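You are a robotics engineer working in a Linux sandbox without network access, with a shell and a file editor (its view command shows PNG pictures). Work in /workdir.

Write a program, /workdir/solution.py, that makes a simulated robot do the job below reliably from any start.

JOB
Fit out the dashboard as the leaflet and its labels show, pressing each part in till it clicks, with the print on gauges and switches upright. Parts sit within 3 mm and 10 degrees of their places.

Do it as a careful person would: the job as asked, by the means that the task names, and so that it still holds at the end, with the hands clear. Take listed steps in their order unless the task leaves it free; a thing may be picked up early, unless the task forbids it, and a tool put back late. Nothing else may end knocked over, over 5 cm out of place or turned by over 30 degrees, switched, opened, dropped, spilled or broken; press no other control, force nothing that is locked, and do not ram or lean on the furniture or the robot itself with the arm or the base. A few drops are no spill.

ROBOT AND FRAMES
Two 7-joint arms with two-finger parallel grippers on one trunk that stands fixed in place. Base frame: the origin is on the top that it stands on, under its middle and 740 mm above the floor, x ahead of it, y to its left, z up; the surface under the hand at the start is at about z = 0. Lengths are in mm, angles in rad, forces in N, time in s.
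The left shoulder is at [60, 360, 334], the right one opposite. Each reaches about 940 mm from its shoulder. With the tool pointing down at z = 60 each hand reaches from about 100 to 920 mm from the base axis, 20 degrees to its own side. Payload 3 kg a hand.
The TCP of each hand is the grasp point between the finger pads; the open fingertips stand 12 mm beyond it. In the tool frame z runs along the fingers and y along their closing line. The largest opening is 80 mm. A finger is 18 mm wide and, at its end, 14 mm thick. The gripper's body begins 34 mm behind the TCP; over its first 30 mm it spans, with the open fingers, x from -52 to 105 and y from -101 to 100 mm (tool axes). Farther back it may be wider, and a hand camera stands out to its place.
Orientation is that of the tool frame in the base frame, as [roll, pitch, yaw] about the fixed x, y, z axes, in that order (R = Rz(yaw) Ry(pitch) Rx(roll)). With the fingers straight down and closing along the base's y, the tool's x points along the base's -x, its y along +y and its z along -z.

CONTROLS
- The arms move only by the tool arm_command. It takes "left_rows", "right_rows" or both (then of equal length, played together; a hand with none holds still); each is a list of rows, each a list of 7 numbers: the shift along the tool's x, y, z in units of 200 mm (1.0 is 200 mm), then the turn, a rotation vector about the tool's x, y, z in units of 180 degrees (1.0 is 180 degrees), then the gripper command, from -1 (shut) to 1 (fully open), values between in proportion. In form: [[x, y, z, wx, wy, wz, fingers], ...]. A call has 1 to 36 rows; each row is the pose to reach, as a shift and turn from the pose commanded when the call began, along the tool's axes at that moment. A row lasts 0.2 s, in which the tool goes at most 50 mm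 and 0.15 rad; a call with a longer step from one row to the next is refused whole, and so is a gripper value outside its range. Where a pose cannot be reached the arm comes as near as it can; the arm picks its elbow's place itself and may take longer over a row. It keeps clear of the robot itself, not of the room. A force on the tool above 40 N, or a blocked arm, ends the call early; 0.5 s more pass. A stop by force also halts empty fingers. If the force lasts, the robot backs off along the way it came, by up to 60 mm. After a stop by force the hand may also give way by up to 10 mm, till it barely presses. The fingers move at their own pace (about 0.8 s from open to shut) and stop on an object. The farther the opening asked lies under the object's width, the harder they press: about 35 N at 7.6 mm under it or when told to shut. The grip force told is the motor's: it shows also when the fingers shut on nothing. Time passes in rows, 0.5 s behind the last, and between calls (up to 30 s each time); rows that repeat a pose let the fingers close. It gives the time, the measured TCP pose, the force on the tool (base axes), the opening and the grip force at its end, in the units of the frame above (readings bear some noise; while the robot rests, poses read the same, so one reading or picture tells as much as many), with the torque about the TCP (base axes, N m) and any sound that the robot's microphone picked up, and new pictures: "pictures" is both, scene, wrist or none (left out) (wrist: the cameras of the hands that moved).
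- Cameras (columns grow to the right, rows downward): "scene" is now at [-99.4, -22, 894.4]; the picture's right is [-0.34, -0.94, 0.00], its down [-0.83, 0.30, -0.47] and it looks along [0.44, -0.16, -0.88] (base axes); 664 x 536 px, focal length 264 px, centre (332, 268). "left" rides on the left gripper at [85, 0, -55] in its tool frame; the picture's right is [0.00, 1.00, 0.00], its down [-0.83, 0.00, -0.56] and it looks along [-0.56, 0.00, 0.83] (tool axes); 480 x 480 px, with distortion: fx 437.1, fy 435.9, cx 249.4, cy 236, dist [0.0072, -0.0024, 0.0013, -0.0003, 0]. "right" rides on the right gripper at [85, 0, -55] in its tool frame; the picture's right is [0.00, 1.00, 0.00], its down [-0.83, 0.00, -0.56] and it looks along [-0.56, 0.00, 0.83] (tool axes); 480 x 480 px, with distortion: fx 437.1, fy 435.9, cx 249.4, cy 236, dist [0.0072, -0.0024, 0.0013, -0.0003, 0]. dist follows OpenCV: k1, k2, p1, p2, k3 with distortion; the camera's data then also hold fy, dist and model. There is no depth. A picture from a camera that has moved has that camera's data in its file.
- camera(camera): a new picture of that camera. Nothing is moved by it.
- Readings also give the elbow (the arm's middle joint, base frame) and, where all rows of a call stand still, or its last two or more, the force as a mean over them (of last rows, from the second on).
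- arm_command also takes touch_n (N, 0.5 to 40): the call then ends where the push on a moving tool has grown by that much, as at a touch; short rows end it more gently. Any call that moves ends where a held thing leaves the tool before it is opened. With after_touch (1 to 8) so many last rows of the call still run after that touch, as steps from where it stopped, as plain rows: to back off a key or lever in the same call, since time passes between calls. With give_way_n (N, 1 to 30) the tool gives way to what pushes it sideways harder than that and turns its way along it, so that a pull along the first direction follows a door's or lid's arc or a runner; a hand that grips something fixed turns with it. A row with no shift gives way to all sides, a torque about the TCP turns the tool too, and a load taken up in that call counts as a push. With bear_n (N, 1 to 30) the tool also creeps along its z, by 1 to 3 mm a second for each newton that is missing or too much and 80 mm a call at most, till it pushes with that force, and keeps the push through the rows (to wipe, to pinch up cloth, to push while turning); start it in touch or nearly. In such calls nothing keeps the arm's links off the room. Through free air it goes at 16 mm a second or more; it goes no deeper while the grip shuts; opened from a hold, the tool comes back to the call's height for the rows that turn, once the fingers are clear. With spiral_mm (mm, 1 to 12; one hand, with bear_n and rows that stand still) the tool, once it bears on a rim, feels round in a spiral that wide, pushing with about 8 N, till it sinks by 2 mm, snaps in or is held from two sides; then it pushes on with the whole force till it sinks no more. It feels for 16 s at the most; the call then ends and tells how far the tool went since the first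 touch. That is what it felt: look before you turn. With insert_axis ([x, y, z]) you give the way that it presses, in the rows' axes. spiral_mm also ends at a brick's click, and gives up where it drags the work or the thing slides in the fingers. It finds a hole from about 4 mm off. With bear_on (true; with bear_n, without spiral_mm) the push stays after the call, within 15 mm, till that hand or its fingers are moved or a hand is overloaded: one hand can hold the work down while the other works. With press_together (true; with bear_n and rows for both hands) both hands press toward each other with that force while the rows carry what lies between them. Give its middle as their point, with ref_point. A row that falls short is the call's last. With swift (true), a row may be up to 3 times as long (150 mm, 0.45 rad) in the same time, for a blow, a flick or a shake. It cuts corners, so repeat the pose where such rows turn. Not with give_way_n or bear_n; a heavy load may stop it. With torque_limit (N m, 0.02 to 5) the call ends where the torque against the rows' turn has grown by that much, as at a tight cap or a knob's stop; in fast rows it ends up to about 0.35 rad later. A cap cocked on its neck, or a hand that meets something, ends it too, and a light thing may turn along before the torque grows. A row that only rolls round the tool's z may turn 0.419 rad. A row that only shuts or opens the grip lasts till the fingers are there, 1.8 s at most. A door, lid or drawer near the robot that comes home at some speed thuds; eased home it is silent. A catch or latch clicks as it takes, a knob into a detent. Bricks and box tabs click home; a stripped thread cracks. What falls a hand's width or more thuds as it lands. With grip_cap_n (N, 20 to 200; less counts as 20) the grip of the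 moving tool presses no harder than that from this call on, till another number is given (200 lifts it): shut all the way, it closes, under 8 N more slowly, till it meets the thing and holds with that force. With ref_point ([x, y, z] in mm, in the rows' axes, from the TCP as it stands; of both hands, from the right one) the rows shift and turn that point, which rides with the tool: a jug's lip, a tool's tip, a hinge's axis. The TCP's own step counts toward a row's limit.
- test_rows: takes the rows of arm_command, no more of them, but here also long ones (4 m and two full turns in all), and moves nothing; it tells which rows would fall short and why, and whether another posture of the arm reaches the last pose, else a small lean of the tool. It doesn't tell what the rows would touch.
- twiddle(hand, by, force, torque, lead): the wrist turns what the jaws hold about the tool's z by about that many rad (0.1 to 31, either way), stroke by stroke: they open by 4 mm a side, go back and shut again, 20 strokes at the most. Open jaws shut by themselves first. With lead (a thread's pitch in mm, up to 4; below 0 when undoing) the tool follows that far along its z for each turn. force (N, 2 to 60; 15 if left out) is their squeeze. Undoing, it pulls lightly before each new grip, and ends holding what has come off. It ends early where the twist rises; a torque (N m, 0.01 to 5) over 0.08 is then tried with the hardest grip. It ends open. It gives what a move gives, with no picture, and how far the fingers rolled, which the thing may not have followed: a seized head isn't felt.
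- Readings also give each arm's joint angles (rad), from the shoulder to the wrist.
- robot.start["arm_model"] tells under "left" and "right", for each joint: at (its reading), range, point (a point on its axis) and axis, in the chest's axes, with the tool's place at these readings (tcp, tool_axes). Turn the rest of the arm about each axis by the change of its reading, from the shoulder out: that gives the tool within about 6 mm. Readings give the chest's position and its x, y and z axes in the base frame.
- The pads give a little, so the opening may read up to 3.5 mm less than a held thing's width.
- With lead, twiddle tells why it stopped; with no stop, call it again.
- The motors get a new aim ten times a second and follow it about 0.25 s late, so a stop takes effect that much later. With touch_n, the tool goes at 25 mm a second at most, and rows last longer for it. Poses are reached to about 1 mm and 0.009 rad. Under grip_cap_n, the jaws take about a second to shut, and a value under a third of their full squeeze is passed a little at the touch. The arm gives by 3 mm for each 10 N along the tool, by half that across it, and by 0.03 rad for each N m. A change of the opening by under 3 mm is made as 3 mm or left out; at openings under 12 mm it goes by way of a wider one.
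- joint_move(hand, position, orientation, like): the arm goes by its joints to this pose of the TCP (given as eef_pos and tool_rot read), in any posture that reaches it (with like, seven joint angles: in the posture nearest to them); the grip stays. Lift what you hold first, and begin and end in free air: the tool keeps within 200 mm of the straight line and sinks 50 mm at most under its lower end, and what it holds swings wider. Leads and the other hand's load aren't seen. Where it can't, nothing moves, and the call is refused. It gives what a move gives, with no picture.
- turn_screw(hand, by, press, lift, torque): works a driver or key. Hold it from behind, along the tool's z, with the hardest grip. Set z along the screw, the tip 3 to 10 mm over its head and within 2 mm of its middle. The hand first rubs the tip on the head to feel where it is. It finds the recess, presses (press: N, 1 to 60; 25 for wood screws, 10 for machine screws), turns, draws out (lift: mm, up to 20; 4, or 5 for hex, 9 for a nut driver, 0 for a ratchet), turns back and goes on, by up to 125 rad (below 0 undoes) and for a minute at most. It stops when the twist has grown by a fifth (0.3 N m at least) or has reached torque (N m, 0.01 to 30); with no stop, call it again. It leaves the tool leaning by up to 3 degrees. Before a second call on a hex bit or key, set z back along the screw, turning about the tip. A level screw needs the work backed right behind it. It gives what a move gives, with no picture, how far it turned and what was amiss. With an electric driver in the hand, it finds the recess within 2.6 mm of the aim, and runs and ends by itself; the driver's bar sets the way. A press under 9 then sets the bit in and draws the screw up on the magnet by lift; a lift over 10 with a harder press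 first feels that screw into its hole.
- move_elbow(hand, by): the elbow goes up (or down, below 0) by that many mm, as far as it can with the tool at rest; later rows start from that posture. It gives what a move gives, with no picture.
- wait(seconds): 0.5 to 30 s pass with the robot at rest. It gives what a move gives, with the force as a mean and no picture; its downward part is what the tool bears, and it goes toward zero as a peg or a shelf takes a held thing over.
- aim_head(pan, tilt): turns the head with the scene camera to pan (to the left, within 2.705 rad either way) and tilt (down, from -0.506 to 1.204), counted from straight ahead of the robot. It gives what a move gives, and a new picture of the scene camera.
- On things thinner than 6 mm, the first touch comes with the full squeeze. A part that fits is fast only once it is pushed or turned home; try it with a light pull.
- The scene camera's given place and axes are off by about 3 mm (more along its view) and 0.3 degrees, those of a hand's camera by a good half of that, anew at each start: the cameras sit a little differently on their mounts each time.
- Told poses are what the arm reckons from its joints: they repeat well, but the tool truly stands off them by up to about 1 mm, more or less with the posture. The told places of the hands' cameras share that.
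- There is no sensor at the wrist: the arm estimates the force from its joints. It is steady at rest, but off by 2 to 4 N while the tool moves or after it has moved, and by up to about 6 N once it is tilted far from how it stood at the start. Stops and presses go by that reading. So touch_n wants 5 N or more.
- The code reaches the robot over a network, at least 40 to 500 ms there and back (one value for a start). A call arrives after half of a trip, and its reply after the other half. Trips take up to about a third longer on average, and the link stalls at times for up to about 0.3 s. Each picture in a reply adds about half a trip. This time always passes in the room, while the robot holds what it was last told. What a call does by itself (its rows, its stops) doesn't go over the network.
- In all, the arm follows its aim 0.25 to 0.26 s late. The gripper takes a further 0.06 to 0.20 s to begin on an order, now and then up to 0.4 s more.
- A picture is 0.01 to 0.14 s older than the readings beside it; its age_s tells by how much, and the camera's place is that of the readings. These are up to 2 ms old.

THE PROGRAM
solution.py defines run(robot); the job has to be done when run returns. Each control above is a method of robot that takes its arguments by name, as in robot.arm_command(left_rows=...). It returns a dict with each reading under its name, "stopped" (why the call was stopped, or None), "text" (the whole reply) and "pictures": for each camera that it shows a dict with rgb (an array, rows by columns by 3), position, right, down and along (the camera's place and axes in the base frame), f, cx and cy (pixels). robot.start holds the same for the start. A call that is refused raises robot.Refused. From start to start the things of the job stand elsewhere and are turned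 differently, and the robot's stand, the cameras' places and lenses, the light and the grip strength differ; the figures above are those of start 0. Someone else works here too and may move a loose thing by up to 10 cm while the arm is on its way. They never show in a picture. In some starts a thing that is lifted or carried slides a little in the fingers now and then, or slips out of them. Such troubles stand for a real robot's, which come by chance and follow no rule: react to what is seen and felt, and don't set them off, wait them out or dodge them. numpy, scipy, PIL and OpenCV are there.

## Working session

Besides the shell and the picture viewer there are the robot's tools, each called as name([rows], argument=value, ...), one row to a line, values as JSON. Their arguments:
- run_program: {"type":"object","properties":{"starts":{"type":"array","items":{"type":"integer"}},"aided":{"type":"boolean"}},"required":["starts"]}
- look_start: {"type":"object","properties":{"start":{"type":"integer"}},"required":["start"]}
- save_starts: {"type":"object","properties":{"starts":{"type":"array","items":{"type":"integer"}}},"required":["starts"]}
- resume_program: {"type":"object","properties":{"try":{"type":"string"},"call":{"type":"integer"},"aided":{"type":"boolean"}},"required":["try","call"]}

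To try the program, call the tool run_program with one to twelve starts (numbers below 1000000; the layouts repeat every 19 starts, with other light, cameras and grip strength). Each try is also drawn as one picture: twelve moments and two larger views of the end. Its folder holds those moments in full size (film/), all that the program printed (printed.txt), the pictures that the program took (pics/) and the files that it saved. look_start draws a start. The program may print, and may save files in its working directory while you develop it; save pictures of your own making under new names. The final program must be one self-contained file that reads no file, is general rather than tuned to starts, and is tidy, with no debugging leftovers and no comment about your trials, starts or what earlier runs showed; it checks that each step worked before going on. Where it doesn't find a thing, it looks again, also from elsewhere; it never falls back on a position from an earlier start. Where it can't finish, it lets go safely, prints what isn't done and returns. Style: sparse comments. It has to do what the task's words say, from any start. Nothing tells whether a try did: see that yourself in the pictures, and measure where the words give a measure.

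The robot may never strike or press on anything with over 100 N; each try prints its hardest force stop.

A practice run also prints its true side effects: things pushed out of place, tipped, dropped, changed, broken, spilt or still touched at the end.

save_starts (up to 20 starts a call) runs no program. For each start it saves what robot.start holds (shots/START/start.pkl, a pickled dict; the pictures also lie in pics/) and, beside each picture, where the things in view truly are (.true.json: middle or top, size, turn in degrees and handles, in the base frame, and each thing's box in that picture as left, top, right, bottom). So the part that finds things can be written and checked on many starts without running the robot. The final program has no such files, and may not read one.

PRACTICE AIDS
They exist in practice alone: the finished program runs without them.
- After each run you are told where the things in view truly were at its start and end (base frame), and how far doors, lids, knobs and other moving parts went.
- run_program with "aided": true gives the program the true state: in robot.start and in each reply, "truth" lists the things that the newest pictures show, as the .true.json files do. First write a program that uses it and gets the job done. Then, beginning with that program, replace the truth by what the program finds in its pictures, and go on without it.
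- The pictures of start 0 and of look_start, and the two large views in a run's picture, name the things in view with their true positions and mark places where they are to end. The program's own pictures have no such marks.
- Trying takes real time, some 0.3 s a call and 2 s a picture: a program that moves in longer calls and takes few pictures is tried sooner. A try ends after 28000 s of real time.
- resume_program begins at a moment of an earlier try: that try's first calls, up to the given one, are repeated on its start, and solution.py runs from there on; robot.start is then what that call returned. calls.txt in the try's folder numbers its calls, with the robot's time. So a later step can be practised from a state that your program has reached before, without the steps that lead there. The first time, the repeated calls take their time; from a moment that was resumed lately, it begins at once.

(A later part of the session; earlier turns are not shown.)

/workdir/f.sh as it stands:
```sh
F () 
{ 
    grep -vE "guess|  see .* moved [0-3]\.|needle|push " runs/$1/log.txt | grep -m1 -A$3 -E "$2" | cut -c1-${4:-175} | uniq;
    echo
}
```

```bash
cd /workdir; cat src/p5_world.py
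```

```text
# ---------------------------------------------------------------- the things on the bench

def turns(count, whole=2 * np.pi):
    return np.arange(count) * whole / count


@dataclass(eq=False)
class Kind:
    grips: list  # (heading of the hand, width between the pads, height of the fingertips over the foot)
    depth: float  # of the seated foot under the rim
    yaws: np.ndarray  # those to tell apart in a picture
    alike: np.ndarray  # turns that fit the seat as well
    downs: tuple = ((1, 0, 0), (0, 0, 1))  # its directions that may point down once it has toppled
    shifts: tuple = (0, 6)  # of the TCP off the middle, toward the hand
    ahead: float = 0.0  # of the TCP from the middle
    play: float = 0.0  # the twist that closing fingers may give it
    slope: float = 0.0  # of its top, along y


GAUGE = Kind([(a, 58, 26) for a in turns(12)], 30, turns(1), turns(1))
SWITCH = Kind([(a + across, width, 27.5) for a in turns(2) for across, width in ((0, 42), (np.pi / 2, 22.3))],
              22, turns(24), turns(1), ((1, 0, 0), (-1, 0, 0), (0, 1, 0), (0, -1, 0), (0, 0, 1)), (0, 6, 14),
              play=0.42, slope=0.1)
FUSE = Kind([(a, 5, 9) for a in turns(2)], 6.3, turns(12, np.pi), turns(2), ((0, 1, 0), (1, 0, 0), (0, 0, 1)), play=0.22)
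LID = Kind([(a, 25.5, 12) for a in turns(2)], 9, turns(45, np.pi), turns(2), (), ahead=42)


def round_kind(width, height, depth, **more):
    return Kind([(a, width, height) for a in turns(12)], depth, turns(1), turns(12), **more)


@dataclass(eq=False)
class Part:
    name: str
    kind: Kind
    shape: Shape
    rim: np.ndarray = None  # middle of its hole's rim, in the panel's frame
    colour: str = ""  # tells it from the others of its kind
    pose: np.ndarray = None  # where it lies loose, if that is known
    last: np.ndarray = None  # where it was lost
    sure: bool = False  # whether a hand's camera has told it from the others
    fell: bool = False  # whether it may have toppled
    absent: tuple = ()  # places where a hand's camera did not find it
    slot: np.ndarray = None  # its place in the fuse stand
    seat: np.ndarray = None  # its pose in the panel's frame, once it is in


def parts_in_order():
    gauges = [Part(name + " gauge", GAUGE, gauge(colour), flat(u, 66), colour)
              for name, colour, u in (("FUEL", "white", -100), ("VOLTS", "dark", -27), ("TRIM", "blue", 46))]
    switches = [Part(name + " switch", SWITCH, switch(colour), None, colour) for name, colour in SWITCH_COLOURS.items()]
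    fuses = [Part(name + " fuse", FUSE, fuse(colour), None, colour) for name, colour in FUSE_COLOURS.items()]
    return gauges + switches + fuses + [
        Part("fuse cover", LID, COVER, flat(-22.5, -78, 9)),
        Part("power outlet", round_kind(36, 31, 35), OUTLET, flat(115, 68)),
        Part("stop button", round_kind(30.4, 24, 26), STOP, flat(121, -8)),
        Part("outlet cap", round_kind(30, 9.5, 7, downs=((1, 0, 0), (1, 0, -1), (0, 0, 1))), CAP, flat(115, 68, 9))]


def patch(T, width, length):
    return carry(T, [(x * width, y * length, 0) for x in np.linspace(-0.5, 0.5, 9) for y in np.linspace(-0.5, 0.5, 5)])


def inside(places, T, half):
    return (abs((places - T[:2, 3]) @ T[:2, :2]) < half[:2]).all(-1)


def top_of(part, T):
    width, length, height = part.shape.size
    return patch(T @ flat(0, 0, height - 1), 0.6 * width, 0.6 * length)


class World:
    """What is known of the bench, and the looking that keeps it up to date."""

    def __init__(self, body):
        self.body = body
        self.parts = parts_in_order()
        self.stand = Part("fuse stand", Kind([], 0, turns(30, np.pi), turns(2)), STAND)
        self.board, self.labels = PANEL, []
        self.panel = self.leaflet = None
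        self.bench = {camera: [] for camera in ("scene", *HANDS)}
        self.mount = {hand: [] for hand in HANDS}
        for hand in HANDS:
            self.picture(hand, body.readings["pictures"][hand])

    def of_kind(self, kind):
        return [part for part in self.parts if part.kind is kind]

    def loose(self):
        """All that should lie on the bench by itself."""
        return [part for part in self.parts + [self.stand] if part.seat is None and part.slot is None
                and (part.kind is not FUSE or part.last is not None)]

    def things(self, without=None):
        found = [(self.board, self.panel), (LEAFLET, self.leaflet)]
        return found + [(p.shape, p.pose) for p in self.parts + [self.stand] if p.pose is not None and p is not without]

    def place(self, part, T):
        """Notes where a part lies; None where it is lost."""
        part.last, part.pose = part.last if part.pose is None else part.pose, T
        for other in self.parts if part is self.stand else ():
            if other.slot is not None:
                other.pose = None if T is None else T @ other.slot

    def picture(self, camera, data=None):
        self.body.calls = getattr(self.body, "calls", 0) + (data is None)  #dev
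        data = data or self.body.robot.camera(camera=camera)["pictures"][camera]
        seen = self.bench[camera]
        seen += bench_colour(data["rgb"])
        picture = Picture(data, np.median(seen, 0) if seen else COLOURS["bench"])
        picture.rgb, picture.bench = data["rgb"], np.median(seen, 0) if seen else COLOURS["bench"]  #dev
        for hand in HANDS:
            if hand != camera:
                picture.hide_balls(self.body.balls(hand))
                continue
            if self.body.width(hand) > 79.7:
                self.mount[hand] += picture.misplacement()
            picture.origin += np.median(self.mount[hand] or [np.zeros(3)], 0) @ picture.axes
            picture.hide_balls(self.body.fixed_balls(hand))
            for corners in finger_outlines(self.body.width(hand)):
                picture.hide(carry(self.body.tool(hand), corners))
        picture.hide_balls(MAST_BALLS[:-8])
        return picture

    def scene_pictures(self):
        """Pictures of the head camera: as it stands, then turned to either side."""
        yield self.picture("scene")
        for pan in (0.0, -0.6, 0.6):
            self.body.call("aim_head", pan=pan, tilt=1.05)
            yield self.picture("scene", self.body.readings["pictures"]["scene"])

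    def find_panel(self):
        for picture in self.scene_pictures():
            for _, T in picture.search(PANEL, flat(0, 0, PANEL_TOP), np.array([450.0, 0]), 520, turns(48), count=1):
                T, found = picture.fit(PANEL, T, np.array([8, 8, 1, 0, 0, 0.06]))
                guesses = itertools.product((-90, 0, 90), (160, 210, 260), [-PANEL_TOP], (-0.28, -0.1, 0.1, 0.28))
                fits = [picture.fit(LEAFLET, T @ flat(*guess), np.array([30, 20, 1, 0, 0, 0.07]), [(PANEL, T)])
                        for guess in guesses]
                leaflet, outline = max(fits, key=lambda fit: fit[1])
                if found > 0.6 and outline > 0.3:
                    self.panel, self.leaflet = T, leaflet
                    self.fence()
                    return picture
        raise Trouble("the dashboard and its leaflet are not in view")

    def fence(self):
        """Tells the arms what to keep clear of: the wall and its shelf, the leaflet, the next benches and all that lies low."""
        floor = raised(self.panel, -PANEL_TOP)
        self.body.walls = [box(floor, (4000, 200, 4000), (0, 570, 0))]
        self.body.tall = [box(self.leaflet @ pose(turn=(-0.471, 0, 0)), (424, 14, 301), (0, 4, 148)),
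                          box(self.leaflet, (424, 100, 160), (0, 143, 80)), box(floor, (4000, 500, 600), (0, 480, 1060))]
        self.body.tall += [box(floor, (110, 110, 125), (-670, 350, 62))]
        self.body.tall += [box(floor, (1000, 900, 640), (u, 50, 0)) for u in (-1380, 1380)]
        self.body.low = [box(floor, (4000, 4000, 90)), box(self.panel, (300, 216, 56))]

    def read_panel(self, picture):
        """Measures the panel closely and reads which colour belongs in which column."""
        T, found = picture.fit(PANEL, self.panel, np.array([6, 6, 1.5, 0, 0, 0.015]))
        rows = ((SWITCH, -50, (22, 3), -8, 0), (FUSE, -100, (24, 10.5), -78, 9))
        if found < 0.45 or not picture.shows(carry(T, [(u, row[1], 0) for u in COLUMNS for row in rows])).all():
            return False
        for kind, v, (width, length), hole, rim in rows:
            patches = [patch(T @ flat(u, v), width - 2, length - 2) for u in COLUMNS]
            columns = picture.colours(patches, [part.colour for part in self.of_kind(kind)])
            for part in self.of_kind(kind):
                u = COLUMNS[columns[part.colour]]
                part.rim = flat(u, hole, rim)
                self.labels.append((label(part.colour, width, length), flat(u, v)))
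        keep("panel", "", picture, T, found)  #dev
        shift = flat(*(T - self.panel)[:2, 3])
        for part in self.loose():
            part.pose = None if part.pose is None else shift @ part.pose
        self.panel, self.leaflet = T, shift @ self.leaflet
        self.rebuild()
        self.fence()
        return True

    def rebuild(self):
        seated = [(part.shape, part.seat) for part in self.parts if part.seat is not None and part.kind is not LID]
        self.board = joined([(PANEL, np.eye(4))] + self.labels + seated, 3)

    def on_bench(self, places):
        return inside(places, self.panel, (620, 390))

    def fits_in(self, part, T):
        """Whether no other known thing lies there."""
        spine = np.outer(np.linspace(-0.5, 0.5, 9), (max(part.shape.size[0] - part.shape.size[1], 0), 0, 0))
        others = [thing for thing in self.things(part) if part is not self.stand or thing[0].size[1] > 6]
        core = np.full(9, min(5, part.shape.size[1] / 5))
        return clearance(np.column_stack([carry(T, spine + part.shape.middle), core]), others) > 0

    def survey(self, picture):
        """Looks for the missing parts in a picture of the head camera; each thing seen goes to its likest part."""
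        picture.hide(carry(self.panel, PANEL.corners))
        picture.hide(carry(self.leaflet, LEAFLET.corners))
        found = [(likeness + part.shape.radius / 1500, part, T)
                 for part in self.loose() if part.pose is None and part.kind is not FUSE
                 for centre in carry(self.panel, [(-340, 0, 0), (340, 0, 0)])
                 for likeness, T in picture.search(part.shape, np.eye(4), centre, 320,
                                                   part.kind.yaws[::2] + yaw_of(self.panel), self.on_bench)]
        for likeness, part, T in sorted(found, key=lambda one: -one[0]):
            new = all(norm(T[:2, 3] - place) > 25 for place in part.absent)
            if part.pose is None and likeness > 0.7 and new and self.fits_in(part, T):
                self.place(part, self.facing(part, T))
                part.sure = False

    def facing(self, part, T):
        """Of the poses that look alike, the one that is turned least from how the part last lay."""
        before = next(yaw_of(A) for A in (part.pose, part.last, self.panel) if A is not None)
        return min((T @ flat(0, 0, 0, a) for a in part.kind.alike), key=lambda A: abs(wrap(yaw_of(A) - before)))

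    def holes(self, part):
        """Poses of a part that has dropped into a hole of its kind."""
        found = [self.stand.pose @ slot for slot in STAND_SLOTS if part.kind is FUSE and self.stand.pose is not None]
        return found + [self.panel @ other.rim @ flat(0, 0, 3 - part.kind.depth, turn)
                        for other in self.of_kind(part.kind) if other.seat is None for turn in turns(2)]

    def tumbles(self, picture, part, centre, radius, others):
        """Poses near centre that a fallen part may have, each with its likeness and the doubt about its tilt."""
        shape, left = part.shape, picture.without(others)
        rests = [np.eye(4)] * (part.kind is not FUSE) + [shape.lying(down) for down in part.kind.downs]
        levels = [(self.panel, (620, 390), 0, "bench"), (self.panel, PANEL.size / 2, PANEL_TOP + 3, "slate")]
        levels += [(self.stand.pose, STAND.size / 2, STAND.size[2], "wood")] * (self.stand.pose is not None)
        for (below, half, height, ground), rest in itertools.product(levels, rests):
            if inside(centre[:2], below, np.add(half, radius)):
                yaws = (part.kind.yaws if upright(rest) else turns(24)) + yaw_of(self.panel)
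                for likeness, T in left.search(shape, raised(rest, height), centre, radius, yaws,
                                               lambda places: inside(places, below, half), 2, ground):
                    if self.fits_in(part, T):
                        yield likeness, T, 0.2 if ground == "slate" else 0.1 * (rest[2, 2] < 1)
        for T in self.holes(part):
            yield picture.likeness(shape, T, others), T, 0.2 * (T[2, 3] > 15)

    def measure(self, picture, part, centre, radius, fallen=False):
        """Finds a loose part closely in a hand's picture; tells whether it is within radius of centre."""
        shape, yaws, known = part.shape, part.kind.yaws, part.last if part.pose is None else part.pose
        fuses = [(p.shape, p.slot) for p in self.parts if p.slot is not None and part is self.stand]
        others = [] if fuses else self.things(part)
        others += [(SLOTS, self.stand.pose)] * (part.kind is FUSE and self.stand.pose is not None)
        colours = [p.colour for p in self.of_kind(part.kind) if p.seat is None and p.colour]
        fallen = fallen and part is not self.stand
        guesses = [(0.45, known, 0.1 * (known[2, 2] < 0.999))] if part.sure else []
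        if fallen:
            guesses += self.tumbles(picture, part, centre, radius, others)
        elif part.kind is not FUSE:
            found = picture.search(shape, np.eye(4), centre, radius, yaws + yaw_of(self.panel))
            guesses += [(likeness, T, 0) for likeness, T in found if self.fits_in(part, T)]
        best, merit = None, 0.95
        for likeness, guess, tilt in sorted(guesses, key=lambda one: -one[0]):
            if likeness < 0.3 or likeness / 2 + 1 < merit and not fallen:
                break
            sway = 0.2 if tilt else 0.7 * np.ptp(yaws) / len(yaws)
            spread = np.array([6, 6, 4 if tilt > 0.1 else 1.5, tilt, tilt, sway])
            T, found = picture.fit(shape, guess, spread, others)
            if fuses:
                T, _ = picture.fit(joined([(shape, np.eye(4))] + fuses), T, spread / 4)
            if fallen:
                likeness = picture.likeness(shape, T, others)
                found -= 0.03 * (carry(T - guess, shape.middle)[2] / spread[2]) ** 2 + 0.3 * tilt + (likeness < 0.45)
            log(f"    guess {part.name} like {likeness:.2f} found {found:.2f} at {show(T)} down {-T[2, :3].round(2)}") if fallen and found > 0.4 else None  #dev
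            if upright(T) and guess is not known and colours and part.kind is not FUSE:
                found *= part.colour in picture.colours([top_of(part, T)], colours)
            T = picture.needle(T) if part.kind is GAUGE and upright(T) else T
            if likeness / 2 + found > merit and T is not None:
                best, merit = T, likeness / 2 + found
        if best is None:
            return False
        log(f"  see {part.name} merit {merit:.2f} at {show(best)} " + ("" if upright(best) else f"down {-best[2, :3].round(2)} ") + ("" if part.pose is None else f"moved {norm((best - part.pose)[:2, 3]):.1f}"))  #dev
        keep('see', part.name, picture, best, merit) if fallen else None  #dev
        self.place(part, self.facing(part, best) if upright(best) else best)
        part.sure = True
        for slot in STAND_SLOTS if part.kind is FUSE and upright(best) and self.stand.pose is not None else ():
            if norm((self.stand.pose @ slot - best)[:3, 3]) < 5:
                part.slot, part.fell = slot, False
        return True

    def in_sight(self, picture, part):
        points = np.vstack([top_of(part, part.pose), carry(part.pose, part.shape.corners)])
        which = render([(part.shape, part.pose)] + self.things(part), picture.origin, picture.rays(points[:45]))[0]
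        return picture.shows(points).all() and (which == 0).all() and picture.rays(points)[0, 2] < -0.6

    def update(self, picture, sought=None):
        """Checks the loose parts that should show in a hand's picture, and looks there for the missing ones."""
        for part in self.loose():
            if part.pose is not None and (part is sought or self.in_sight(picture, part)):
                middle = carry(part.pose, part.shape.middle)
                if not self.measure(picture, part, middle, 22, part.fell):
                    log(f"  LOST {part.name} at {show(part.pose)}")  #dev
                    keep('lost', part.name, picture, part.pose)  #dev
                    part.absent += (part.pose[:2, 3],)
                    self.place(part, None)
        sight = picture.axes[2] * picture.origin[2] / -picture.axes[2, 2]
        for part in self.loose():
            if part.pose is None:
                self.measure(picture, part, picture.origin + sight, 0.6 * norm(sight), part is sought and part.fell)

    def read_stand(self, picture):
        """Reads which fuse is in which slot of the stand."""
        patches = [patch(self.stand.pose @ raised(slot, 18.7), 17, 3) for slot in STAND_SLOTS]
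        if not picture.shows(np.array(patches)).all():
            return False
        slots = picture.colours(patches, list(FUSE_COLOURS.values()))
        log(f"  stand {list(slots)}")  #dev
        keep("stand", "", picture, self.stand.pose)  #dev
        for part in self.of_kind(FUSE):
            part.slot, part.sure = STAND_SLOTS[slots[part.colour]], True
        self.place(self.stand, self.stand.pose)
        return True
```

```bash
cd /workdir; cat src/p6_plan.py; cat src/dev_head.py
```

```text
# ---------------------------------------------------------------- planning

HOVER = 78.0  # height of a carried part's foot over the bench
LEANS = np.radians([0, 12, -12, 24, -24, 36, -33, 48, 56, 64])
CAMERA = pose((85, 0, -55), (0, -0.59, 0))


def stances(kind):
    """How a hand may stand to a part, the plainest first: cost, lean, shift and twist."""
    twists = {share * kind.play for share in (0, 0.5, -0.5, 1, -1)}
    return sorted((4 * abs(lean) + shift / 2 + 8 * abs(twist) ** 0.3, lean, shift, twist)
                  for lean in LEANS for shift in kind.shifts for twist in twists)


def grasps(part, T, lean, shift):
    """Tool poses in the frame of a part that lies at T, each with the width between the pads."""
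    shape, shift, tips = part.shape, shift * np.sign(lean), 12 * np.cos(lean) + 8 * abs(np.sin(lean))
    if upright(T):
        return [(flat(0, 0, 0, heading) @ tool_down((shift - part.kind.ahead, 0, height + tips), 0, lean), width)
                for heading, width, height in part.kind.grips]
    x, y, z = carry(T, shape.waist)
    low = carry(T, shape.corners)[:, 2].min()
    low = max(low, *(level for level in (0, STAND.size[2], PANEL_TOP) if level < max(low, 0) + 5))
    z = max(z, low + tips + (0.5 if part.kind is FUSE else 3))
    return [(inv(T) @ flat(x, y, z, np.arctan2(T[1, k], T[0, k]) + side) @ tool_down((shift, 0, 0), 0, lean), shape.size[k])
            for k in (0, 1) if abs(T[2, k]) < 0.25 for side in (-np.pi / 2, np.pi / 2)]


@dataclass
class Way:
    """How a hand gets at a part: its grasp in the part's frame, and the postures above and at it."""
    cost: float
    hand: str
    grasp: np.ndarray
    width: float
    opening: float
    postures: np.ndarray
    twist: float = 0.0


@dataclass
class Plan:
    cost: float
    take: Way
    put: Way
    goal: np.ndarray  # the rim of the seat, or a pose on the bench
    seats: bool = False


def twisted(T, twist):
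    return flat(*T[:3, 3], twist) @ flat(*-T[:3, 3]) @ T


def over(rim):
    return raised(rim, HOVER + 14 - rim[2, 3])


class Planner:
    """Chooses hands, grasps and postures."""

    def __init__(self, body, world):
        self.body, self.world = body, world
        self.reached, self.barred = {}, []

    def reach(self, hand, *poses):
        for barred, T in self.barred:
            off = inv(T) @ poses[-1]
            if hand == barred and norm(off[:3, 3]) < 5 and norm(turn_of(off)) < 0.1:
                return None
        key = hand, np.round(np.array(poses) * (30, 30, 30, 1)).astype(int).tobytes()
        if key not in self.reached:
            self.reached[key] = self.body.reach(hand, poses)
        return self.reached[key]

    def effort(self, hand, found):
        return found[0] + 0.25 * norm(found[1][0] - self.body.joints(hand))

    def hand_room(self, T, opening, things):
        """Room round the hand on its way down to a pose."""
        balls = tool_balls(opening)
        balls = np.vstack([np.column_stack([carry(raised(T, up), balls[:, :3]), balls[:, 3]]) for up in (0, 12, 24, 40)])
        feet = np.vstack([self.body.fixed_balls(hand)[:2] for hand in HANDS])
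        return min(clearance(balls, things), (balls[:, 2] - balls[:, 3]).min() + 3,
                   gaps(balls[:, :3], balls[:, 3], feet) - 30)

    def on_bench(self, part, T, hand, grasp, width, twist=0.0):
        """The way to take a part up or put it down at a pose, if there is one."""
        tool = twisted(T @ grasp, twist)
        found = self.reach(hand, raised(tool, HOVER), tool)
        if not found:
            return None
        things = [(shape, raised(at, -3 * (shape is STAND and part.kind is FUSE))) for shape, at in self.world.things(part)]
        room, opening = max((self.hand_room(tool, width + extra, things + [(part.shape, T)]), width + extra)
                            for extra in (21, 16, 11, 7)[twist == 0:])
        return Way(found[0] + 6 / room, hand, grasp, width, opening, found[1], twist) if room > 1 else None

    def depth_held(self, part, rim, grasp, width):
        """How deep a part can go in before the opening fingers would touch its neighbours."""
        for depth in np.append(np.arange(part.kind.depth, 2, -1.5), 0):
            if self.hand_room(raised(rim, -depth) @ grasp, width + 9, self.world.things(part)) > 1:
                return depth
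        return 0

    def at_seat(self, part, rim, hand, grasp, width):
        depth = self.depth_held(part, rim, grasp, width)
        if depth < min(8, part.kind.depth / 2):
            return None
        found = self.reach(hand, over(rim) @ grasp, raised(rim, -depth) @ grasp)
        return found and Way(found[0] + 2 * (1 - depth / part.kind.depth), hand, grasp, width, width + 6, found[1])

    def takes(self, part, T, stance):
        """The ways to take a part up in this stance, the cheapest first."""
        (cost, lean, shift, twist), found = stance, []
        for hand, (grasp, width) in itertools.product(HANDS, grasps(part, T, lean, shift)):
            way = self.on_bench(part, T, hand, grasp, width, twist)
            if way:
                way.cost = cost + self.effort(hand, (way.cost, way.postures))
                found.append(way)
        return sorted(found, key=lambda way: way.cost)

    def direct(self, part, T, limit):
        """The best plan from T straight to the seat, in stances that cost less than limit."""
        best = None
        for stance in stances(part.kind):
            if stance[0] > limit or best and best.cost < stance[0] + 3:
                break
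            for take, turn in itertools.product(self.takes(part, T, stance), part.kind.alike):
                if best and take.cost + 0.5 > best.cost:
                    break
                rim = self.world.panel @ part.rim @ flat(0, 0, 0, turn)
                put = self.at_seat(part, rim, take.hand, take.grasp, take.width)
                if put:
                    cost = take.cost + put.cost + 0.25 * norm(put.postures[0] - take.postures[0])
                    cost += 3 * (len(part.kind.alike) == 2 and turn > 0)
                    if not best or cost < best.cost:
                        best = Plan(cost, take, put, rim, True)
        return best

    def spots(self, part):
        """Free places on the bench, the handiest first."""
        world = self.world
        places = [world.panel @ flat(u, v, -PANEL_TOP) for u in range(-500, 501, 40) for v in range(-260, 181, 40)]
        places = [T for T in places
                  if clearance(np.array([[*T[:2, 3], 20, 0]]), world.things(part)) > part.shape.radius + 12]
        return sorted(places, key=lambda T: norm((T - part.pose)[:2, 3]) + 1.5 * norm((T - world.panel)[:2, 3]))[:30]

    def turnings(self, part):
        """Grasps from which a toppled part is put down more upright by leaning the other way, the best first."""
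        shape, T, found = part.shape, part.pose, []
        rests = [np.eye(4)] + [shape.lying(down) for down in part.kind.downs]
        better = np.array([rest[2, :3] for rest in rests if rest[2, 2] > min(T[2, 2] + 0.3, 0.9)])
        for (cost, lean, shift, twist), other in itertools.product(stances(part.kind), LEANS):
            for grasp, width in () if twist else grasps(part, T, lean, shift):
                there = tool_down((0, 0, 0), 0, other) @ inv(grasp)
                there = shape.grounded(flat(*-carry(there, shape.middle)) @ there)
                tilt = np.arccos(min((better @ there[2, :3]).max(), 1))
                if (tilt < 0.9 and there[2, 2] > T[2, 2] + 0.2
                        and min(self.hand_room(flat(1000, 0) @ A @ grasp, width, []) for A in (T, there)) > 2.5):
                    found.append((tilt > 0.3, cost + 15 * tilt + 4 * abs(other) - 6 * there[2, 2], grasp, width, there))
        found.sort(key=lambda one: one[1])
        return [[one[1:] for one in found if one[0] == rough][:16] for rough in (False, True)]

    def turn_up(self, part, T, turnings, spots, limit=np.inf):
        for (cost, grasp, width, there), hand in itertools.product(turnings, HANDS):
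            take = self.on_bench(part, T, hand, grasp, width)
            for spot, yaw in itertools.product(spots[:12], turns(8)) if take and take.cost < limit else ():
                goal = spot @ flat(0, 0, 0, yaw) @ there
                put = self.on_bench(part, goal, hand, grasp, width)
                if put and put.cost < 5:
                    return Plan(cost + take.cost + put.cost, take, put, goal)
        return None

    def relay(self, part, spots, onward):
        """A plan to a free spot on the bench from which onward has a plan."""
        rest = np.eye(4) if upright(part.pose) else part.shape.grounded(flat(*-part.pose[:3, 3]) @ part.pose)
        yaws = (0, 0.6, -0.6) if upright(part.pose) else turns(8)
        goals = dict(enumerate(spot @ flat(0, 0, 0, yaw) @ rest for spot in spots for yaw in yaws))
        takes = (take for stance in stances(part.kind) for take in self.takes(part, part.pose, stance)[:4])
        for take in itertools.islice(takes, 12):
            for k, goal in list(goals.items()):
                put = self.on_bench(part, goal, take.hand, take.grasp, take.width)
                plan = put and onward(goals.pop(k))
                if plan:
                    return Plan(take.cost + put.cost + plan.cost + 2, take, put, goal)
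        return None

    def plan(self, part):
        """The next move for a loose part."""
        T, standing = part.pose, upright(part.pose)
        if not standing and (part.kind is not FUSE or T[2, 2] < -0.5):
            spots, (sure, rough) = self.spots(part), self.turnings(part)
            return (self.turn_up(part, T, sure, spots)
                    or sure and self.relay(part, spots, lambda goal: self.turn_up(part, goal, sure[:4], spots, 4))
                    or self.turn_up(part, T, rough, spots)
                    or rough and self.relay(part, spots, lambda goal: self.turn_up(part, goal, rough[:4], spots, 4)))
        plan = self.direct(part, T, np.inf if part.kind is FUSE else 7)
        if plan and plan.cost < 12 or standing and part.kind is FUSE:
            return plan
        plans = plan, self.relay(part, self.spots(part), lambda goal: self.direct(part, goal, 0 if standing else 4))
        return min(filter(None, plans), key=lambda one: one.cost, default=None) or self.direct(part, T, np.inf)


import pickle, time
np.set_printoptions(precision=1, suppress=True, linewidth=200)
_LOG, _KEPT, _T0 = [], [], time.time()
def log(text):
    _LOG.append(text)
    with open("log.txt", "a") as f: f.write(text + "\n")
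def show(T): return np.round([*T[:3, 3], np.degrees(yaw_of(T))], 1)
def keep(*items):
    _KEPT.append(tuple({k: v for k, v in vars(i).items() if k != "tones"} if isinstance(i, Picture) else i for i in items))
def finish():
    pickle.dump(_KEPT, open("kept.pkl", "wb")); print("real %.0f s, cpu %.0f s" % (time.time() - _T0, time.process_time()))
def tell(plan, part):
    def lean(T): return np.degrees(np.arctan2(T[2, 0], -T[2, 2]))
    t = plan.take
    return (f"{'' if plan.seats else 'RELAY '}{t.hand} cost {plan.cost:.1f} width {t.width:.0f}/{t.opening:.0f} lean {lean(part.pose @ t.grasp):.0f}"
            + (f" twist {t.twist:.2f}" if t.twist else "") + (f" shift {norm(t.grasp[:2, 3]):.0f}" if norm(t.grasp[:2, 3]) > 1 and part.kind is not LID else "")
            + ("" if upright(part.pose) else f" put {lean(plan.goal @ t.grasp):.0f} down {-plan.goal[2, :3].round(2)} at {show(plan.goal)}"))
```

```bash
cd /workdir; cat src/p7_job.py
```

```text
# ---------------------------------------------------------------- the job

class Job:
    def __init__(self, robot):
        self.body = Body(robot)
        self.world = World(self.body)
        self.planner = Planner(self.body, self.world)
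        self.viewed = []
        self.hand = self.hold = None
        self.clicks = None  # those heard before the part was gripped, till it has been pressed in vain

    # ---- looking

    def views(self, target):
        """Pictures of a point from a hand steeply above it, from new places first."""
        body, found = self.body, []
        for hand, heading, lean in itertools.product(HANDS, turns(12), (0.5, 0.2)):
            T = tool_down((0, 0, 0), heading, lean)
            T[:3, 3] = target - carry(T @ CAMERA, (0, -35, 340))
            way = self.planner.reach(hand, T)
            if way and body.room(hand, way[1], body.fixed_balls(OTHER[hand]), True)[0] > 0:
                again = sum(norm(T[:3, 3] - place) < 60 for place in self.viewed)
                found.append((self.planner.effort(hand, way) - 2 * lean + 3 * again, hand, way[1], T[:3, 3]))
        for _, hand, postures, place in sorted(found, key=lambda one: one[0])[:4]:
            self.viewed.append(place)
            try:
                body.approach(hand, postures)
            except Trouble as trouble:
                log(f"  view: {trouble}")  #dev
                continue
            yield self.world.picture(hand)

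    def look(self, target, sought=None):
        """Looks at the bench round a point, and brings what is known of it up to date."""
        picture = next(self.views(np.array([*target[:2], 20.0])), None)
        if picture:
            self.world.update(picture, sought)
        return picture

    def prepare(self):
        world = self.world
        world.survey(world.find_panel())
        log("missing " + ", ".join(p.name for p in world.loose() if p.pose is None))  #dev
        if not any(world.read_panel(picture) for picture in self.views(carry(world.panel, (-15, -30, 0)))):
            raise Trouble("the panel's labels cannot be read")
        log(f"panel {show(world.panel)}")  #dev
        self.planner.reached.clear()
        first = [part.pose[:3, 3] for part in world.of_kind(GAUGE) + world.of_kind(SWITCH) if part.pose is not None]
        if first:
            self.look(np.median(first, 0))

    def search(self, part):
        """Looks all over the bench, one picture at each step."""
        world = self.world
        for picture in world.scene_pictures():
            yield world.survey(picture)
        for u, v in itertools.product((-330, 330, -540, 540, 0), (-220, 20)):
            yield self.look(carry(world.panel, (u, v, 0)), part)

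    def locate(self, part, search):
        world = self.world
        if part.kind is FUSE and part.last is None:
            self.locate(world.stand, search)
            if part.slot is None:
                picture = self.look(world.stand.pose[:3, 3], world.stand)
                if picture is None or world.stand.pose is None or not world.read_stand(picture):
                    raise Trouble("the fuses cannot be told apart")
        for _ in range(1 + part.sure):
            if part.pose is None and part.last is not None:
                self.look(part.last[:3, 3], part)
                part.fell |= part.pose is None
        if part.pose is None and not any(part.pose is not None for _ in search):
            raise Trouble(f"the {part.name} is not to be seen")

    # ---- handling

    def aim(self, part, way):
        """Looks at a part from above; gives the way as it is then, or None if that is no longer near."""
        body, world, hand = self.body, self.world, way.hand
        if body.opening[hand] > way.opening + 10:
            body.grip(hand, way.opening)
        self.planner.barred.append((hand, twisted(part.pose @ way.grasp, way.twist)))
        body.approach(hand, way.postures)
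        expected, picture = part.pose, world.picture(hand)
        if picture.shows(carry(expected, part.shape.points)).mean() < 0.6 and part.kind is not LID:
            body.grip(hand, 80)
            picture = world.picture(hand)
        world.update(picture, world.stand if part.slot is not None else part)
        if part.pose is None:
            return None
        self.planner.barred.pop()
        change = inv(expected @ way.grasp) @ part.pose @ way.grasp
        if norm(change[:3, 3]) > 15 or norm(turn_of(change)) > 0.15:
            return None
        return self.planner.on_bench(part, part.pose, hand, way.grasp, way.width, way.twist)

    def take(self, part, way):
        body, hand = self.body, way.hand
        target = twisted(part.pose @ way.grasp, way.twist)
        body.opening[hand] = way.opening
        self.planner.barred.append((hand, target))
        body.calls += 1  #dev
        if "fall short" in body.robot.test_rows(**{hand + "_rows": body.rows(hand, target, 10)})["text"]:
            raise Trouble(f"the {hand} arm does not reach the {part.name}")
        above = raised(target, max(64 - target[2, 3], 24))
        below = raised(target, -1.5 * (part.kind is FUSE and not upright(part.pose)))
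        body.slide(hand, above, 10) or body.slide(hand, below, 4.5, touch_n=8)
        off = inv(body.tool(hand)) @ target
        if norm(off[:3, 3]) < 5:
            body.grip(hand, 0)
        width = body.width(hand)
        log(f"  grip {width} of {way.width:.1f} off {off[:3, 3].round(1)} {(body.readings['stopped'] or '')[:60]}")  #dev
        if body.opening[hand] or abs(width - way.width) > max(3.2, way.width * (0.12 if upright(part.pose) else 0.3)):
            body.grip(hand, way.opening + 4)
            body.slide(hand, raised(target, HOVER))
            part.fell = True
            if width < 2:
                self.planner.barred.pop()
                self.lose(part)
            raise Trouble(f"the fingers missed the {part.name}")
        self.planner.barred.pop()
        self.hand, self.hold = hand, inv(body.tool(hand)) @ target @ inv(way.grasp)
        self.hold[1, 3] = inv(way.grasp)[1, 3]
        self.clicks, part.fell = body.clicks, True
        self.lose(part)
        body.load[hand] = [(*carry(self.hold, (x, 0, part.shape.middle[2])), min(part.shape.radius, 18))
                           for x in np.linspace(-0.4, 0.4, 7) * part.shape.size[0]]
        if way.twist and part.kind is FUSE:  # a twisted fuse would wedge in its slot and lift the stand
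            body.slide(hand, twisted(target, 0.08 * np.sign(way.twist)))
            body.slide(hand, target)
        body.slide(hand, raised(body.tool(hand), 14), 5)
        body.slide(hand, raised(target, HOVER))

    def lose(self, part):
        self.world.place(part, None)
        part.slot = None

    def held(self):
        return self.body.tool(self.hand) @ self.hold

    def bring_to(self, T, step, **options):
        """Slides the held part to a pose."""
        return self.body.slide(self.hand, T @ inv(self.hold), step, **options)

    def let_go(self, opening):
        self.body.load[self.hand], self.hold = [], None
        self.body.grip(self.hand, opening)

    def rise(self):
        T = self.body.tool(self.hand)
        self.body.slide(self.hand, raised(T, max(HOVER + 50 - T[2, 3], 10)))

    def set_down(self, part, way, T):
        self.body.approach(self.hand, way.postures)
        self.see_held(part, self.world.picture(self.hand))
        self.bring_to(raised(T, 8), 12, touch_n=8) or self.bring_to(raised(T, -3), 1.2, touch_n=5)
        part.last = self.held()
        self.let_go(max(way.opening, self.body.width(self.hand) + 7))
        self.rise()

    def see_held(self, part, picture):
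        """Measures how the part sits in the hand; it may have slid."""
        tool = self.body.tool(self.hand)
        (T, found), (slid, better) = (picture.fit(part.shape, self.held(), np.array(spread), self.world.things(), tool)
                                      for spread in ((0.6, 0.5, 0.6, 0.005, 0.01, 0.005), (3, 1, 3, 0.01, 0.08, 0.01)))
        a, b = (inv(tool) @ X @ inv(self.hold) for X in (T, slid))  #dev
        log(f"  hand {found:.2f} {a[:3, 3].round(1)} {np.degrees(turn_of(a)).round(1)} slid {better:.2f} {b[:3, 3].round(1)} {np.degrees(turn_of(b)).round(1)} width {self.body.width(self.hand)}" + " SLID" * bool(better > found + 0.15))  #dev
        keep("hand", part.name, picture, tool, self.hold, T, self.world.panel, self.body.width(self.hand), slid)  #dev
        if better > found + 0.15:
            T, found = slid, better
        if part.kind is GAUGE and upright(T) and picture.needle(T) is not None:
            log(f"  needle {np.degrees(yaw_of(inv(T) @ picture.needle(T))):.1f}")  #dev
            T = picture.needle(T)
        if found > 0.3:
            self.hold = inv(tool) @ T

    def enter(self, part, way, rim):
        """Puts the held part into its hole as far as the fingers allow; gives the rim as seen, or None if it is not in."""
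        body, world, hand, kind = self.body, self.world, self.hand, part.kind
        body.approach(hand, way.postures)
        picture, clicks = world.picture(hand), body.clicks
        self.see_held(part, picture)
        room = max(self.planner.depth_held(part, rim, inv(self.hold), body.width(hand)), min(8, kind.depth / 2))
        panel, found = picture.fit(world.board, world.panel, np.array([1.5, 1.5, 1.5, 0.004, 0.004, 0.005]),
                                   [(part.shape, self.held())], rim)
        if found > 0.3:
            rim = panel @ inv(world.panel) @ rim

        def depth():
            return rim[2, 3] - self.held()[2, 3]

        stopped = self.bring_to(raised(rim, 9), 12, touch_n=8) or self.bring_to(raised(rim, 3), 1.5, touch_n=6)
        aim = (inv(rim) @ self.held())[:3, 3].round(1)  #dev
        stopped or self.bring_to(raised(rim, -room), 1.2, touch_n=6)
        log(f"  hole {found:.2f} {(rim - world.panel @ part.rim)[:3, 3].round(1)} aim {aim} in {depth():.1f} of {room} clicks {body.clicks - clicks}")  #dev
        if -6 < depth() < 2.5 and body.clicks == clicks:
            body.push(hand, 10, spiral_mm=4)
            log(f"  spiral {depth():.1f} off {(inv(rim) @ self.held())[:2, 3].round(1)} clicks {body.clicks - clicks}")  #dev
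        astray = norm((rim - self.held())[:2, 3]) > 4 and depth() < 0.7 * kind.depth
        if body.clicks == clicks and (depth() < 2.5 or astray):
            return None
        for force in (15, 26):
            if body.clicks == clicks and room > kind.depth - 2:
                body.push(hand, force)
                log(f"  push {force} {depth():.1f} off {(inv(rim) @ self.held())[:2, 3].round(1)} clicks {body.clicks - clicks}")  #dev
        if body.clicks == clicks and depth() > room + 2 and room <= kind.depth - 2:
            self.bring_to(raised(self.held(), depth() - room), 3)
        return rim

    def insert(self, part, way, rim):
        body, world, hand = self.body, self.world, self.hand
        for _ in range(3):
            seen = self.enter(part, way, rim)
            if seen is not None:
                break
            body.slide(hand, raised(body.tool(hand), 20), 5)
            body.slide(hand, over(rim) @ way.grasp, 10)
        else:
            raise Trouble(f"the {part.name} does not go in")
        part.last, width = self.held(), body.width(hand)
        self.let_go(width + (7 if self.planner.hand_room(body.tool(hand), width + 7, world.things()) > 0 else 4))
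        self.settle(part, seen)

    def settle(self, part, rim):
        """Sees to it that a part that stands in its hole has clicked."""
        if self.body.clicks == self.clicks:
            self.press(part, rim, part.kind.depth - (rim - part.last)[2, 3])
        self.rise()
        if self.body.clicks == self.clicks:
            self.clicks = None
            raise Trouble(f"the {part.name} did not click")
        part.seat = raised(part.rim, -part.kind.depth)
        self.world.rebuild()

    def point_at(self, place):
        """Brings shut fingers straight above a place on the panel."""
        found = []
        for hand, heading in itertools.product(HANDS, turns(12)):
            T = tool_down(place + 12 * UP, heading + yaw_of(self.world.panel))
            way = self.planner.reach(hand, raised(T, 60), T)
            if way:
                found.append((self.planner.effort(hand, way), hand, way[1]))
        if not found:
            raise Trouble("the panel is out of reach")
        _, self.hand, postures = min(found, key=lambda one: one[0])
        self.body.approach(self.hand, postures)

    def press(self, part, rim, proud, forces=((20, {}), (30, {}), (30, {"spiral_mm": 2}))):
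        """Presses a part home with the foremost point of the shut fingertips on the middle of its top."""
        body, kind = self.body, part.kind
        top, T = carry(rim, (0, 0, part.shape.size[2] - kind.depth)), body.tool(self.hand)
        if T[2, 2] > -0.87 or norm((T[:3, 3] - top) * (1, 1, 0.5)) > 70:
            self.rise()
            self.point_at(top)
        hand, T = self.hand, body.tool(self.hand)
        facing = T[:3, :3].T @ rim[:3, :3] @ (0, kind.slope, -1)
        tip = T[:3, :3] @ (np.clip(10 * facing, -1, 1) * (7, 10, 12))
        body.slide(hand, raised(T, max(top[2] + proud + 10 - tip[2] - T[2, 3], 0)), 10)
        body.grip(hand, 0)
        if body.width(hand) > 3:
            log(f"  shut on it {body.width(hand)}")  #dev
            body.grip(hand, body.width(hand) + 7)
            return False
        T[:3, 3] = top - tip
        body.slide(hand, raised(T, proud + 6), 10)
        body.slide(hand, raised(T, 3), 3, touch_n=8)
        for force, options in forces:
            clicked = body.push(hand, force, **options)
            log(f"  press {part.name} {force} {options}: top {(body.tool(hand) - T)[:3, 3].round(1)} clicks {clicked}")  #dev
            if clicked:
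                return True
        return False

    def mend(self, part):
        """Presses home again what was heard to pop out while a part went in."""
        seated = [other for other in self.world.parts if other.seat is not None]
        for other in sorted(seated, key=lambda other: norm((other.rim - part.rim)[:3, 3]))[:4]:
            if self.body.pops:
                self.body.pops -= self.press(other, self.world.panel @ other.rim, 3, ((20, {}), (30, {})))
                self.rise()
        if self.body.pops:
            raise Trouble(f"a part near the {part.name} has come loose")

    def bring(self, part):
        """Plans a way for a loose part and follows it, to its seat or to a better pose on the bench."""
        for turn in part.kind.alike if part.fell and self.clicks is not None else ():
            rim = self.world.panel @ part.rim @ flat(0, 0, 0, turn)
            off = inv(rim) @ part.pose
            if norm(off[:2, 3]) < 4 and off[2, 3] < -part.kind.depth / 3 and norm(turn_of(off)) < 0.12:
                self.lose(part)
                return self.settle(part, rim)
        plan = self.planner.plan(part)
        if not plan:
            part.absent += (part.pose[:2, 3],)
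            self.lose(part)
            raise Trouble(f"the {part.name} is out of reach")
        log(f"{part.name}: t {self.body.readings['time_s']:.0f} call {self.body.calls} " + tell(plan, part))  #dev
        take = self.aim(part, plan.take)
        if take is None:
            return
        try:
            self.take(part, take)
            (self.insert if plan.seats else self.set_down)(part, plan.put, plan.goal)
        except Trouble:
            if self.hold is not None:
                self.set_down(part, take, part.last)
            raise

    def fit_part(self, part):
        search, self.clicks = self.search(part), None
        for _ in range(14):
            try:
                self.locate(part, search)
                self.bring(part)
            except Slip:
                log(f"SLIP {part.name} at {show(self.held())} call {self.body.calls}")  #dev
                part.last = self.held()
                self.let_go(self.body.width(self.hand) + 30)
                self.rise()
            except Trouble as trouble:
                log(f"TROUBLE {trouble} (call {self.body.calls})")  #dev
                if self.hold is not None:
                    raise
                if "to be seen" in str(trouble): break  #dev
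            if part.seat is not None:
                return self.mend(part)
        return log(f"GIVE UP {part.name}")  #dev
        raise Trouble(f"the {part.name} could not be fitted")

    def give_up(self):
        """Puts down what is still held, right where it is."""
        if self.hold is not None:
            self.body.load[self.hand] = []
            self.bring_to(raised(self.held(), -self.held()[2, 3] - 5), 8, touch_n=6)
            self.let_go(self.body.width(self.hand) + 7)
            self.rise()


def run(robot):
    job = Job(robot)
    try:
        job.prepare()
        for part in job.world.parts:
            job.fit_part(part)
    except Exception as trouble:
        import traceback; traceback.print_exc()  #dev
        print("Stopped:", repr(trouble))
        job.give_up()
    finally:  #dev
        finish()  #dev
    print("Not done:", ", ".join(part.name for part in job.world.parts if part.seat is None) or "nothing")
```

```bash
cd /workdir; . f.sh; F 031_start66 "^PUMP" 40 200; cat t27.py; cat t10.py; cat dev.py | head -60
```

```text
PUMP switch: t 460 call 243 RELAY right cost 25.8 width 42/63 lean 56 twist -0.42 shift 6
PUMP switch: t 473 call 246 RELAY left cost 30.9 width 42/63 lean -24 twist -0.42 shift 14
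TROUBLE the left arm does not reach the PUMP switch (call 252)
PUMP switch: t 490 call 252 RELAY left cost 30.4 width 42/49 lean -24 twist -0.21 shift 14
TROUBLE the left arm does not reach the PUMP switch (call 256)
PUMP switch: t 500 call 256 RELAY left cost 29.7 width 42/63 lean -33 twist -0.42 shift 14
  grip 0.0 of 42.0 off [-0.4  0.3 -0.1] 
TROUBLE the fingers missed the PUMP switch (call 265)
  see PUMP switch merit 1.23 at [  86.2 -261.9   -0.1  -70.6] 
  fallen PUMP switch True middle [  86. -262.   18.] true [[86.0, -261.0, 19.0], [386.0, -249.0, 42.0]] cpu 8
TROUBLE the PUMP switch is out of reach (call 269)
  see PUMP switch merit 1.23 at [  86.7 -262.1   -0.2  -70.8] 
  fallen PUMP switch True middle [  87. -262.   18.] true [[86.0, -261.0, 19.0], [386.0, -249.0, 42.0]] cpu 9
TROUBLE the PUMP switch is out of reach (call 271)
  see PUMP switch merit 1.24 at [  86.7 -262.    -0.1  -70.6] 
  fallen PUMP switch True middle [  87. -262.   18.] true [[86.0, -261.0, 19.0], [386.0, -249.0, 42.0]] cpu 10
TROUBLE the PUMP switch is out of reach (call 272)
  see PUMP switch merit 1.25 at [  86.7 -262.1   -0.2  -70.5] 
  fallen PUMP switch True middle [  87. -262.   18.] true [[86.0, -261.0, 19.0], [386.0, -249.0, 42.0]] cpu 10
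TROUBLE the PUMP switch is out of reach (call 273)
  see PUMP switch merit 1.23 at [  86.7 -262.    -0.1  -70.6] 
  fallen PUMP switch True middle [  87. -262.   18.] true [[86.0, -261.0, 19.0], [386.0, -249.0, 42.0]] cpu 10
TROUBLE the PUMP switch is out of reach (call 274)
  see PUMP switch merit 1.24 at [  86.7 -262.    -0.3  -70.6] 
  fallen PUMP switch True middle [  87. -262.   18.] true [[86.0, -261.0, 19.0], [386.0, -249.0, 42.0]] cpu 10
TROUBLE the PUMP switch is out of reach (call 275)
  see PUMP switch merit 1.25 at [  86.7 -262.    -0.1  -70.7] 
  fallen PUMP switch True middle [  87. -262.   18.] true [[86.0, -261.0, 19.0], [386.0, -249.0, 42.0]] cpu 10
TROUBLE the PUMP switch is out of reach (call 276)
  see PUMP switch merit 1.24 at [  86.7 -262.    -0.2  -70.6] 
  fallen PUMP switch True middle [  87. -262.   18.] true [[86.0, -261.0, 19.0], [386.0, -249.0, 42.0]] cpu 10
TROUBLE the PUMP switch is out of reach (call 277)
  see PUMP switch merit 1.25 at [  86.7 -261.9   -0.1  -70.6] 
  fallen PUMP switch True middle [  87. -262.   18.] true [[86.0, -261.0, 19.0], [386.0, -249.0, 42.0]] cpu 10
TROUBLE the PUMP switch is out of reach (call 278)
  see PUMP switch merit 1.25 at [  86.7 -262.    -0.1  -70.6] 
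  fallen PUMP switch True middle [  87. -262.   18.] true [[86.0, -261.0, 19.0], [386.0, -249.0, 42.0]] cpu 10
TROUBLE the PUMP switch is out of reach (call 279)
GIVE UP PUMP switch
  stand ['red', 'yellow', 'tan', 'green', 'blue', 'purple']
5 A fuse: t 653 call 283 right cost 4.8 width 5/21 lean 24

from t10 import *
s=int(sys.argv[1]); j,w=setup(s); b=j.body; pl=j.planner
x,y,yaw=map(float,sys.argv[2:5])
P=w.parts[8]
for p in w.parts[:8]: seat(w,p)
P.pose=flat(x,y,0,np.radians(yaw))
def parts(hand,T):
    arm=b.arm[hand]; Q=arm.postures(T); Q=Q[(arm.slack(Q)>0.08)&(Q[:,3]>0.62)]
    if not len(Q): return -99
    Q=Q[b.room(hand,Q,b.fixed_balls(OTHER[hand]))>-1]
    if not len(Q): return -99
    c,_=arm.shape(Q); link,r=arm.link,arm.radius
    balls=np.concatenate([c,np.tile(r[:,None],(len(c),1,1))],2)
    return np.min([gaps(c[:,link>1],r[link>1],b.fixed_balls(OTHER[hand]))-33,gaps(c[:,link>=5],r[link>=5],balls[:,link<=1])-32,gaps(c[:,link>1],r[link>1],MAST_BALLS)-3],0).max()
A=range(0,360,15)
for hand in HANDS:
    print(hand,' '.join('%6d'%a for a in A))
    for lean in (-33,-24,-12,0,12,24,36,48,56,64):
        l=np.radians(lean); z=27.5+12*np.cos(l)+8*abs(np.sin(l)); row=[]
        for a in A:
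            T=tool_down((x,y,z),np.radians(yaw+a),l); r=min(parts(hand,raised(T,h)) for h in (0,78))
            f=pl.reach(hand,raised(T,78),T) if r>-5 else None
            row.append('     .' if r<-5 else '%2d/%2d%s'%(r,pl.hand_room(T,63,w.things(P)),'+' if f else '-'))
        if set(row)!={'     .'}: print('%4d '%lean,' '.join(row))
from dev import *
class F(Fake):
    def camera(s,camera): return s.start
def setup(s):
    j=Job(F(start(s))); w=j.world; w.survey(w.find_panel())
    for k,u in enumerate(COLUMNS): w.of_kind(SWITCH)[k].rim=flat(u,-8); w.of_kind(FUSE)[k].rim=flat(u,-78,9); f=w.of_kind(FUSE)[k]; f.slot=STAND_SLOTS[k]; f.pose=None if w.stand.pose is None else w.stand.pose@f.slot
    for p in w.parts:
        if p.pose is None: continue
        if p.kind is SWITCH and abs(wrap(yaw_of(p.pose)-yaw_of(w.panel)))>1.57: p.pose=p.pose@flat(0,0,0,np.pi)
        if p.kind is GAUGE: p.pose=flat(*p.pose[:3,3],yaw_of(w.panel))
    return j,w
def seat(w,p): p.pose=p.slot=None; p.seat=raised(p.rim,-p.kind.depth); w.rebuild()
def short(plan,p):
    t=plan.take; T=p.pose@t.grasp
    return ' %s%s%d%s%s:%.0f'%('' if plan.seats else 'R',t.hand[0],np.round(np.degrees(np.arcsin(T[2,0]))),'t%.1f'%t.twist if t.twist else '','s%.0f'%norm(t.grasp[:2,3]) if norm(t.grasp[:2,3])>1 and p.kind is not LID else '',plan.cost)
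if __name__=='__main__':
  for s in map(int,sys.argv[1:]):
    j,w=setup(s); line=''
    if s%19==12: w.place(w.stand,flat(116.6,156.1,0,np.radians(-120.2)))
    for p in w.parts:
        t=time.time()
        if p.pose is None: line+=' [?]'; continue
        for x,y,a in ((102.5,-247.2,-68.3),(125,-255,-58.8),(111,-223,-56)):
            if p.kind is SWITCH and norm(p.pose[:2,3]-(x,y))<12: p.pose=flat(x,y,0,np.radians(a))
        plan=j.planner.plan(p)
        line+=short(plan,p) if plan else ' [X %s %s]'%(p.name,xyz(p.pose))
        if time.time()-t>4: line+='(%.0fs)'%(time.time()-t)
        seat(w,p)
    print(s,line,flush=True)
import pickle, json, time, sys, glob
exec(compile(''.join(open(f).read() for f in sorted(glob.glob('/workdir/src/p*.py')))+open('/workdir/src/dev_head.py').read(),'/workdir/solution.py','exec'))
def log(t): print(t)
np.set_printoptions(precision=1,suppress=True,linewidth=200)
def start(s): return pickle.load(open(f'/workdir/shots/{s}/start.pkl','rb'))
def save(n,rgb): cv2.imwrite('/workdir/v/'+n+'.png',np.ascontiguousarray(rgb[:,:,::-1]) if rgb.ndim==3 else rgb)
def tool_of(d):
    R=np.column_stack([d['right'],d['down'],d['along']])@inv(np.column_stack([[0,1,0],[-0.8307,0,-0.5567],[-0.5567,0,0.8307]]))
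    T=np.eye(4); T[:3,:3]=Rotation.from_matrix(R).as_matrix(); T[:3,3]=np.array(d['position'])-T[:3,:3]@(85,0,-55); return T
def pic_of(d,opening=80,bench=None):
    b=bench_colour(d['rgb'])[0] if bench is None else bench
    p=Picture(d,b); p.rgb=d['rgb']
    if 'dist' in d:
        for c in finger_outlines(opening): p.hide(carry(tool_of(d),c))
    return p
def overlay(p,items,k=2,others=(),crop=None):
    im=cv2.resize(p.rgb,None,fx=k,fy=k,interpolation=cv2.INTER_CUBIC); al=[]
    for shape,T in items:
        _,px,_,_=p.edges(shape,T,others); al.append(px)
        for x,y in px: cv2.circle(im,(int(((x+.5)*k-.5)*16),int(((y+.5)*k-.5)*16)),14,(255,0,255),-1,cv2.LINE_AA,4)
    if crop:
        c=(p.project(carry(items[0][1],items[0][0].middle))*k).astype(int); im=np.pad(im,((crop*2,)*2,(crop*2,)*2,(0,0))); c=np.clip(c,-crop,np.array(p.clear.shape[::-1])*k+crop)+crop*2
        im=im[c[1]-crop:c[1]+crop,c[0]-crop:c[0]+crop]
    return im
def mosaic(ims,n,name='a'):
    ims=ims+[ims[0]*0]*(-len(ims)%n); save(name,np.vstack([np.hstack(ims[i:i+n]) for i in range(0,len(ims),n)]))
def xyz(T): return np.round([*T[:3,3],np.degrees(yaw_of(T))],1)
class Fake:
    class Refused(Exception): pass
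    def __init__(s,st): s.start=st
def truth(s):
    d={}
    for f in glob.glob(f'/workdir/shots/{s}/pics/*.true.json'):
        for t in json.load(open(f)).get('things',[]): d[(t['name'],tuple(t['centre']))]=t
    return list(d.values())
def kept(run):
    K=pickle.load(open(glob.glob(f'/workdir/runs/{run}*/kept.pkl')[0],'rb')); out=[]
    for k in K:
        k=list(k)
        for i,x in enumerate(k):
            if isinstance(x,dict) and 'rgb' in x:
                p=Picture.__new__(Picture); p.__dict__.update(x)
                b=x.get('bench'); b=(bench_colour(x['rgb']) or [np.array(COLOURS['bench'])])[0] if b is None else b
                p.tones=tone(cv2.GaussianBlur((x['rgb']/b*COLOURS['bench']).astype(np.float32),(0,0),0.6)); k[i]=p
        out.append(k)
    return out
PARTS={p.name:p for p in parts_in_order()}; PARTS['fuse stand']=Part('fuse stand',None,STAND)
```

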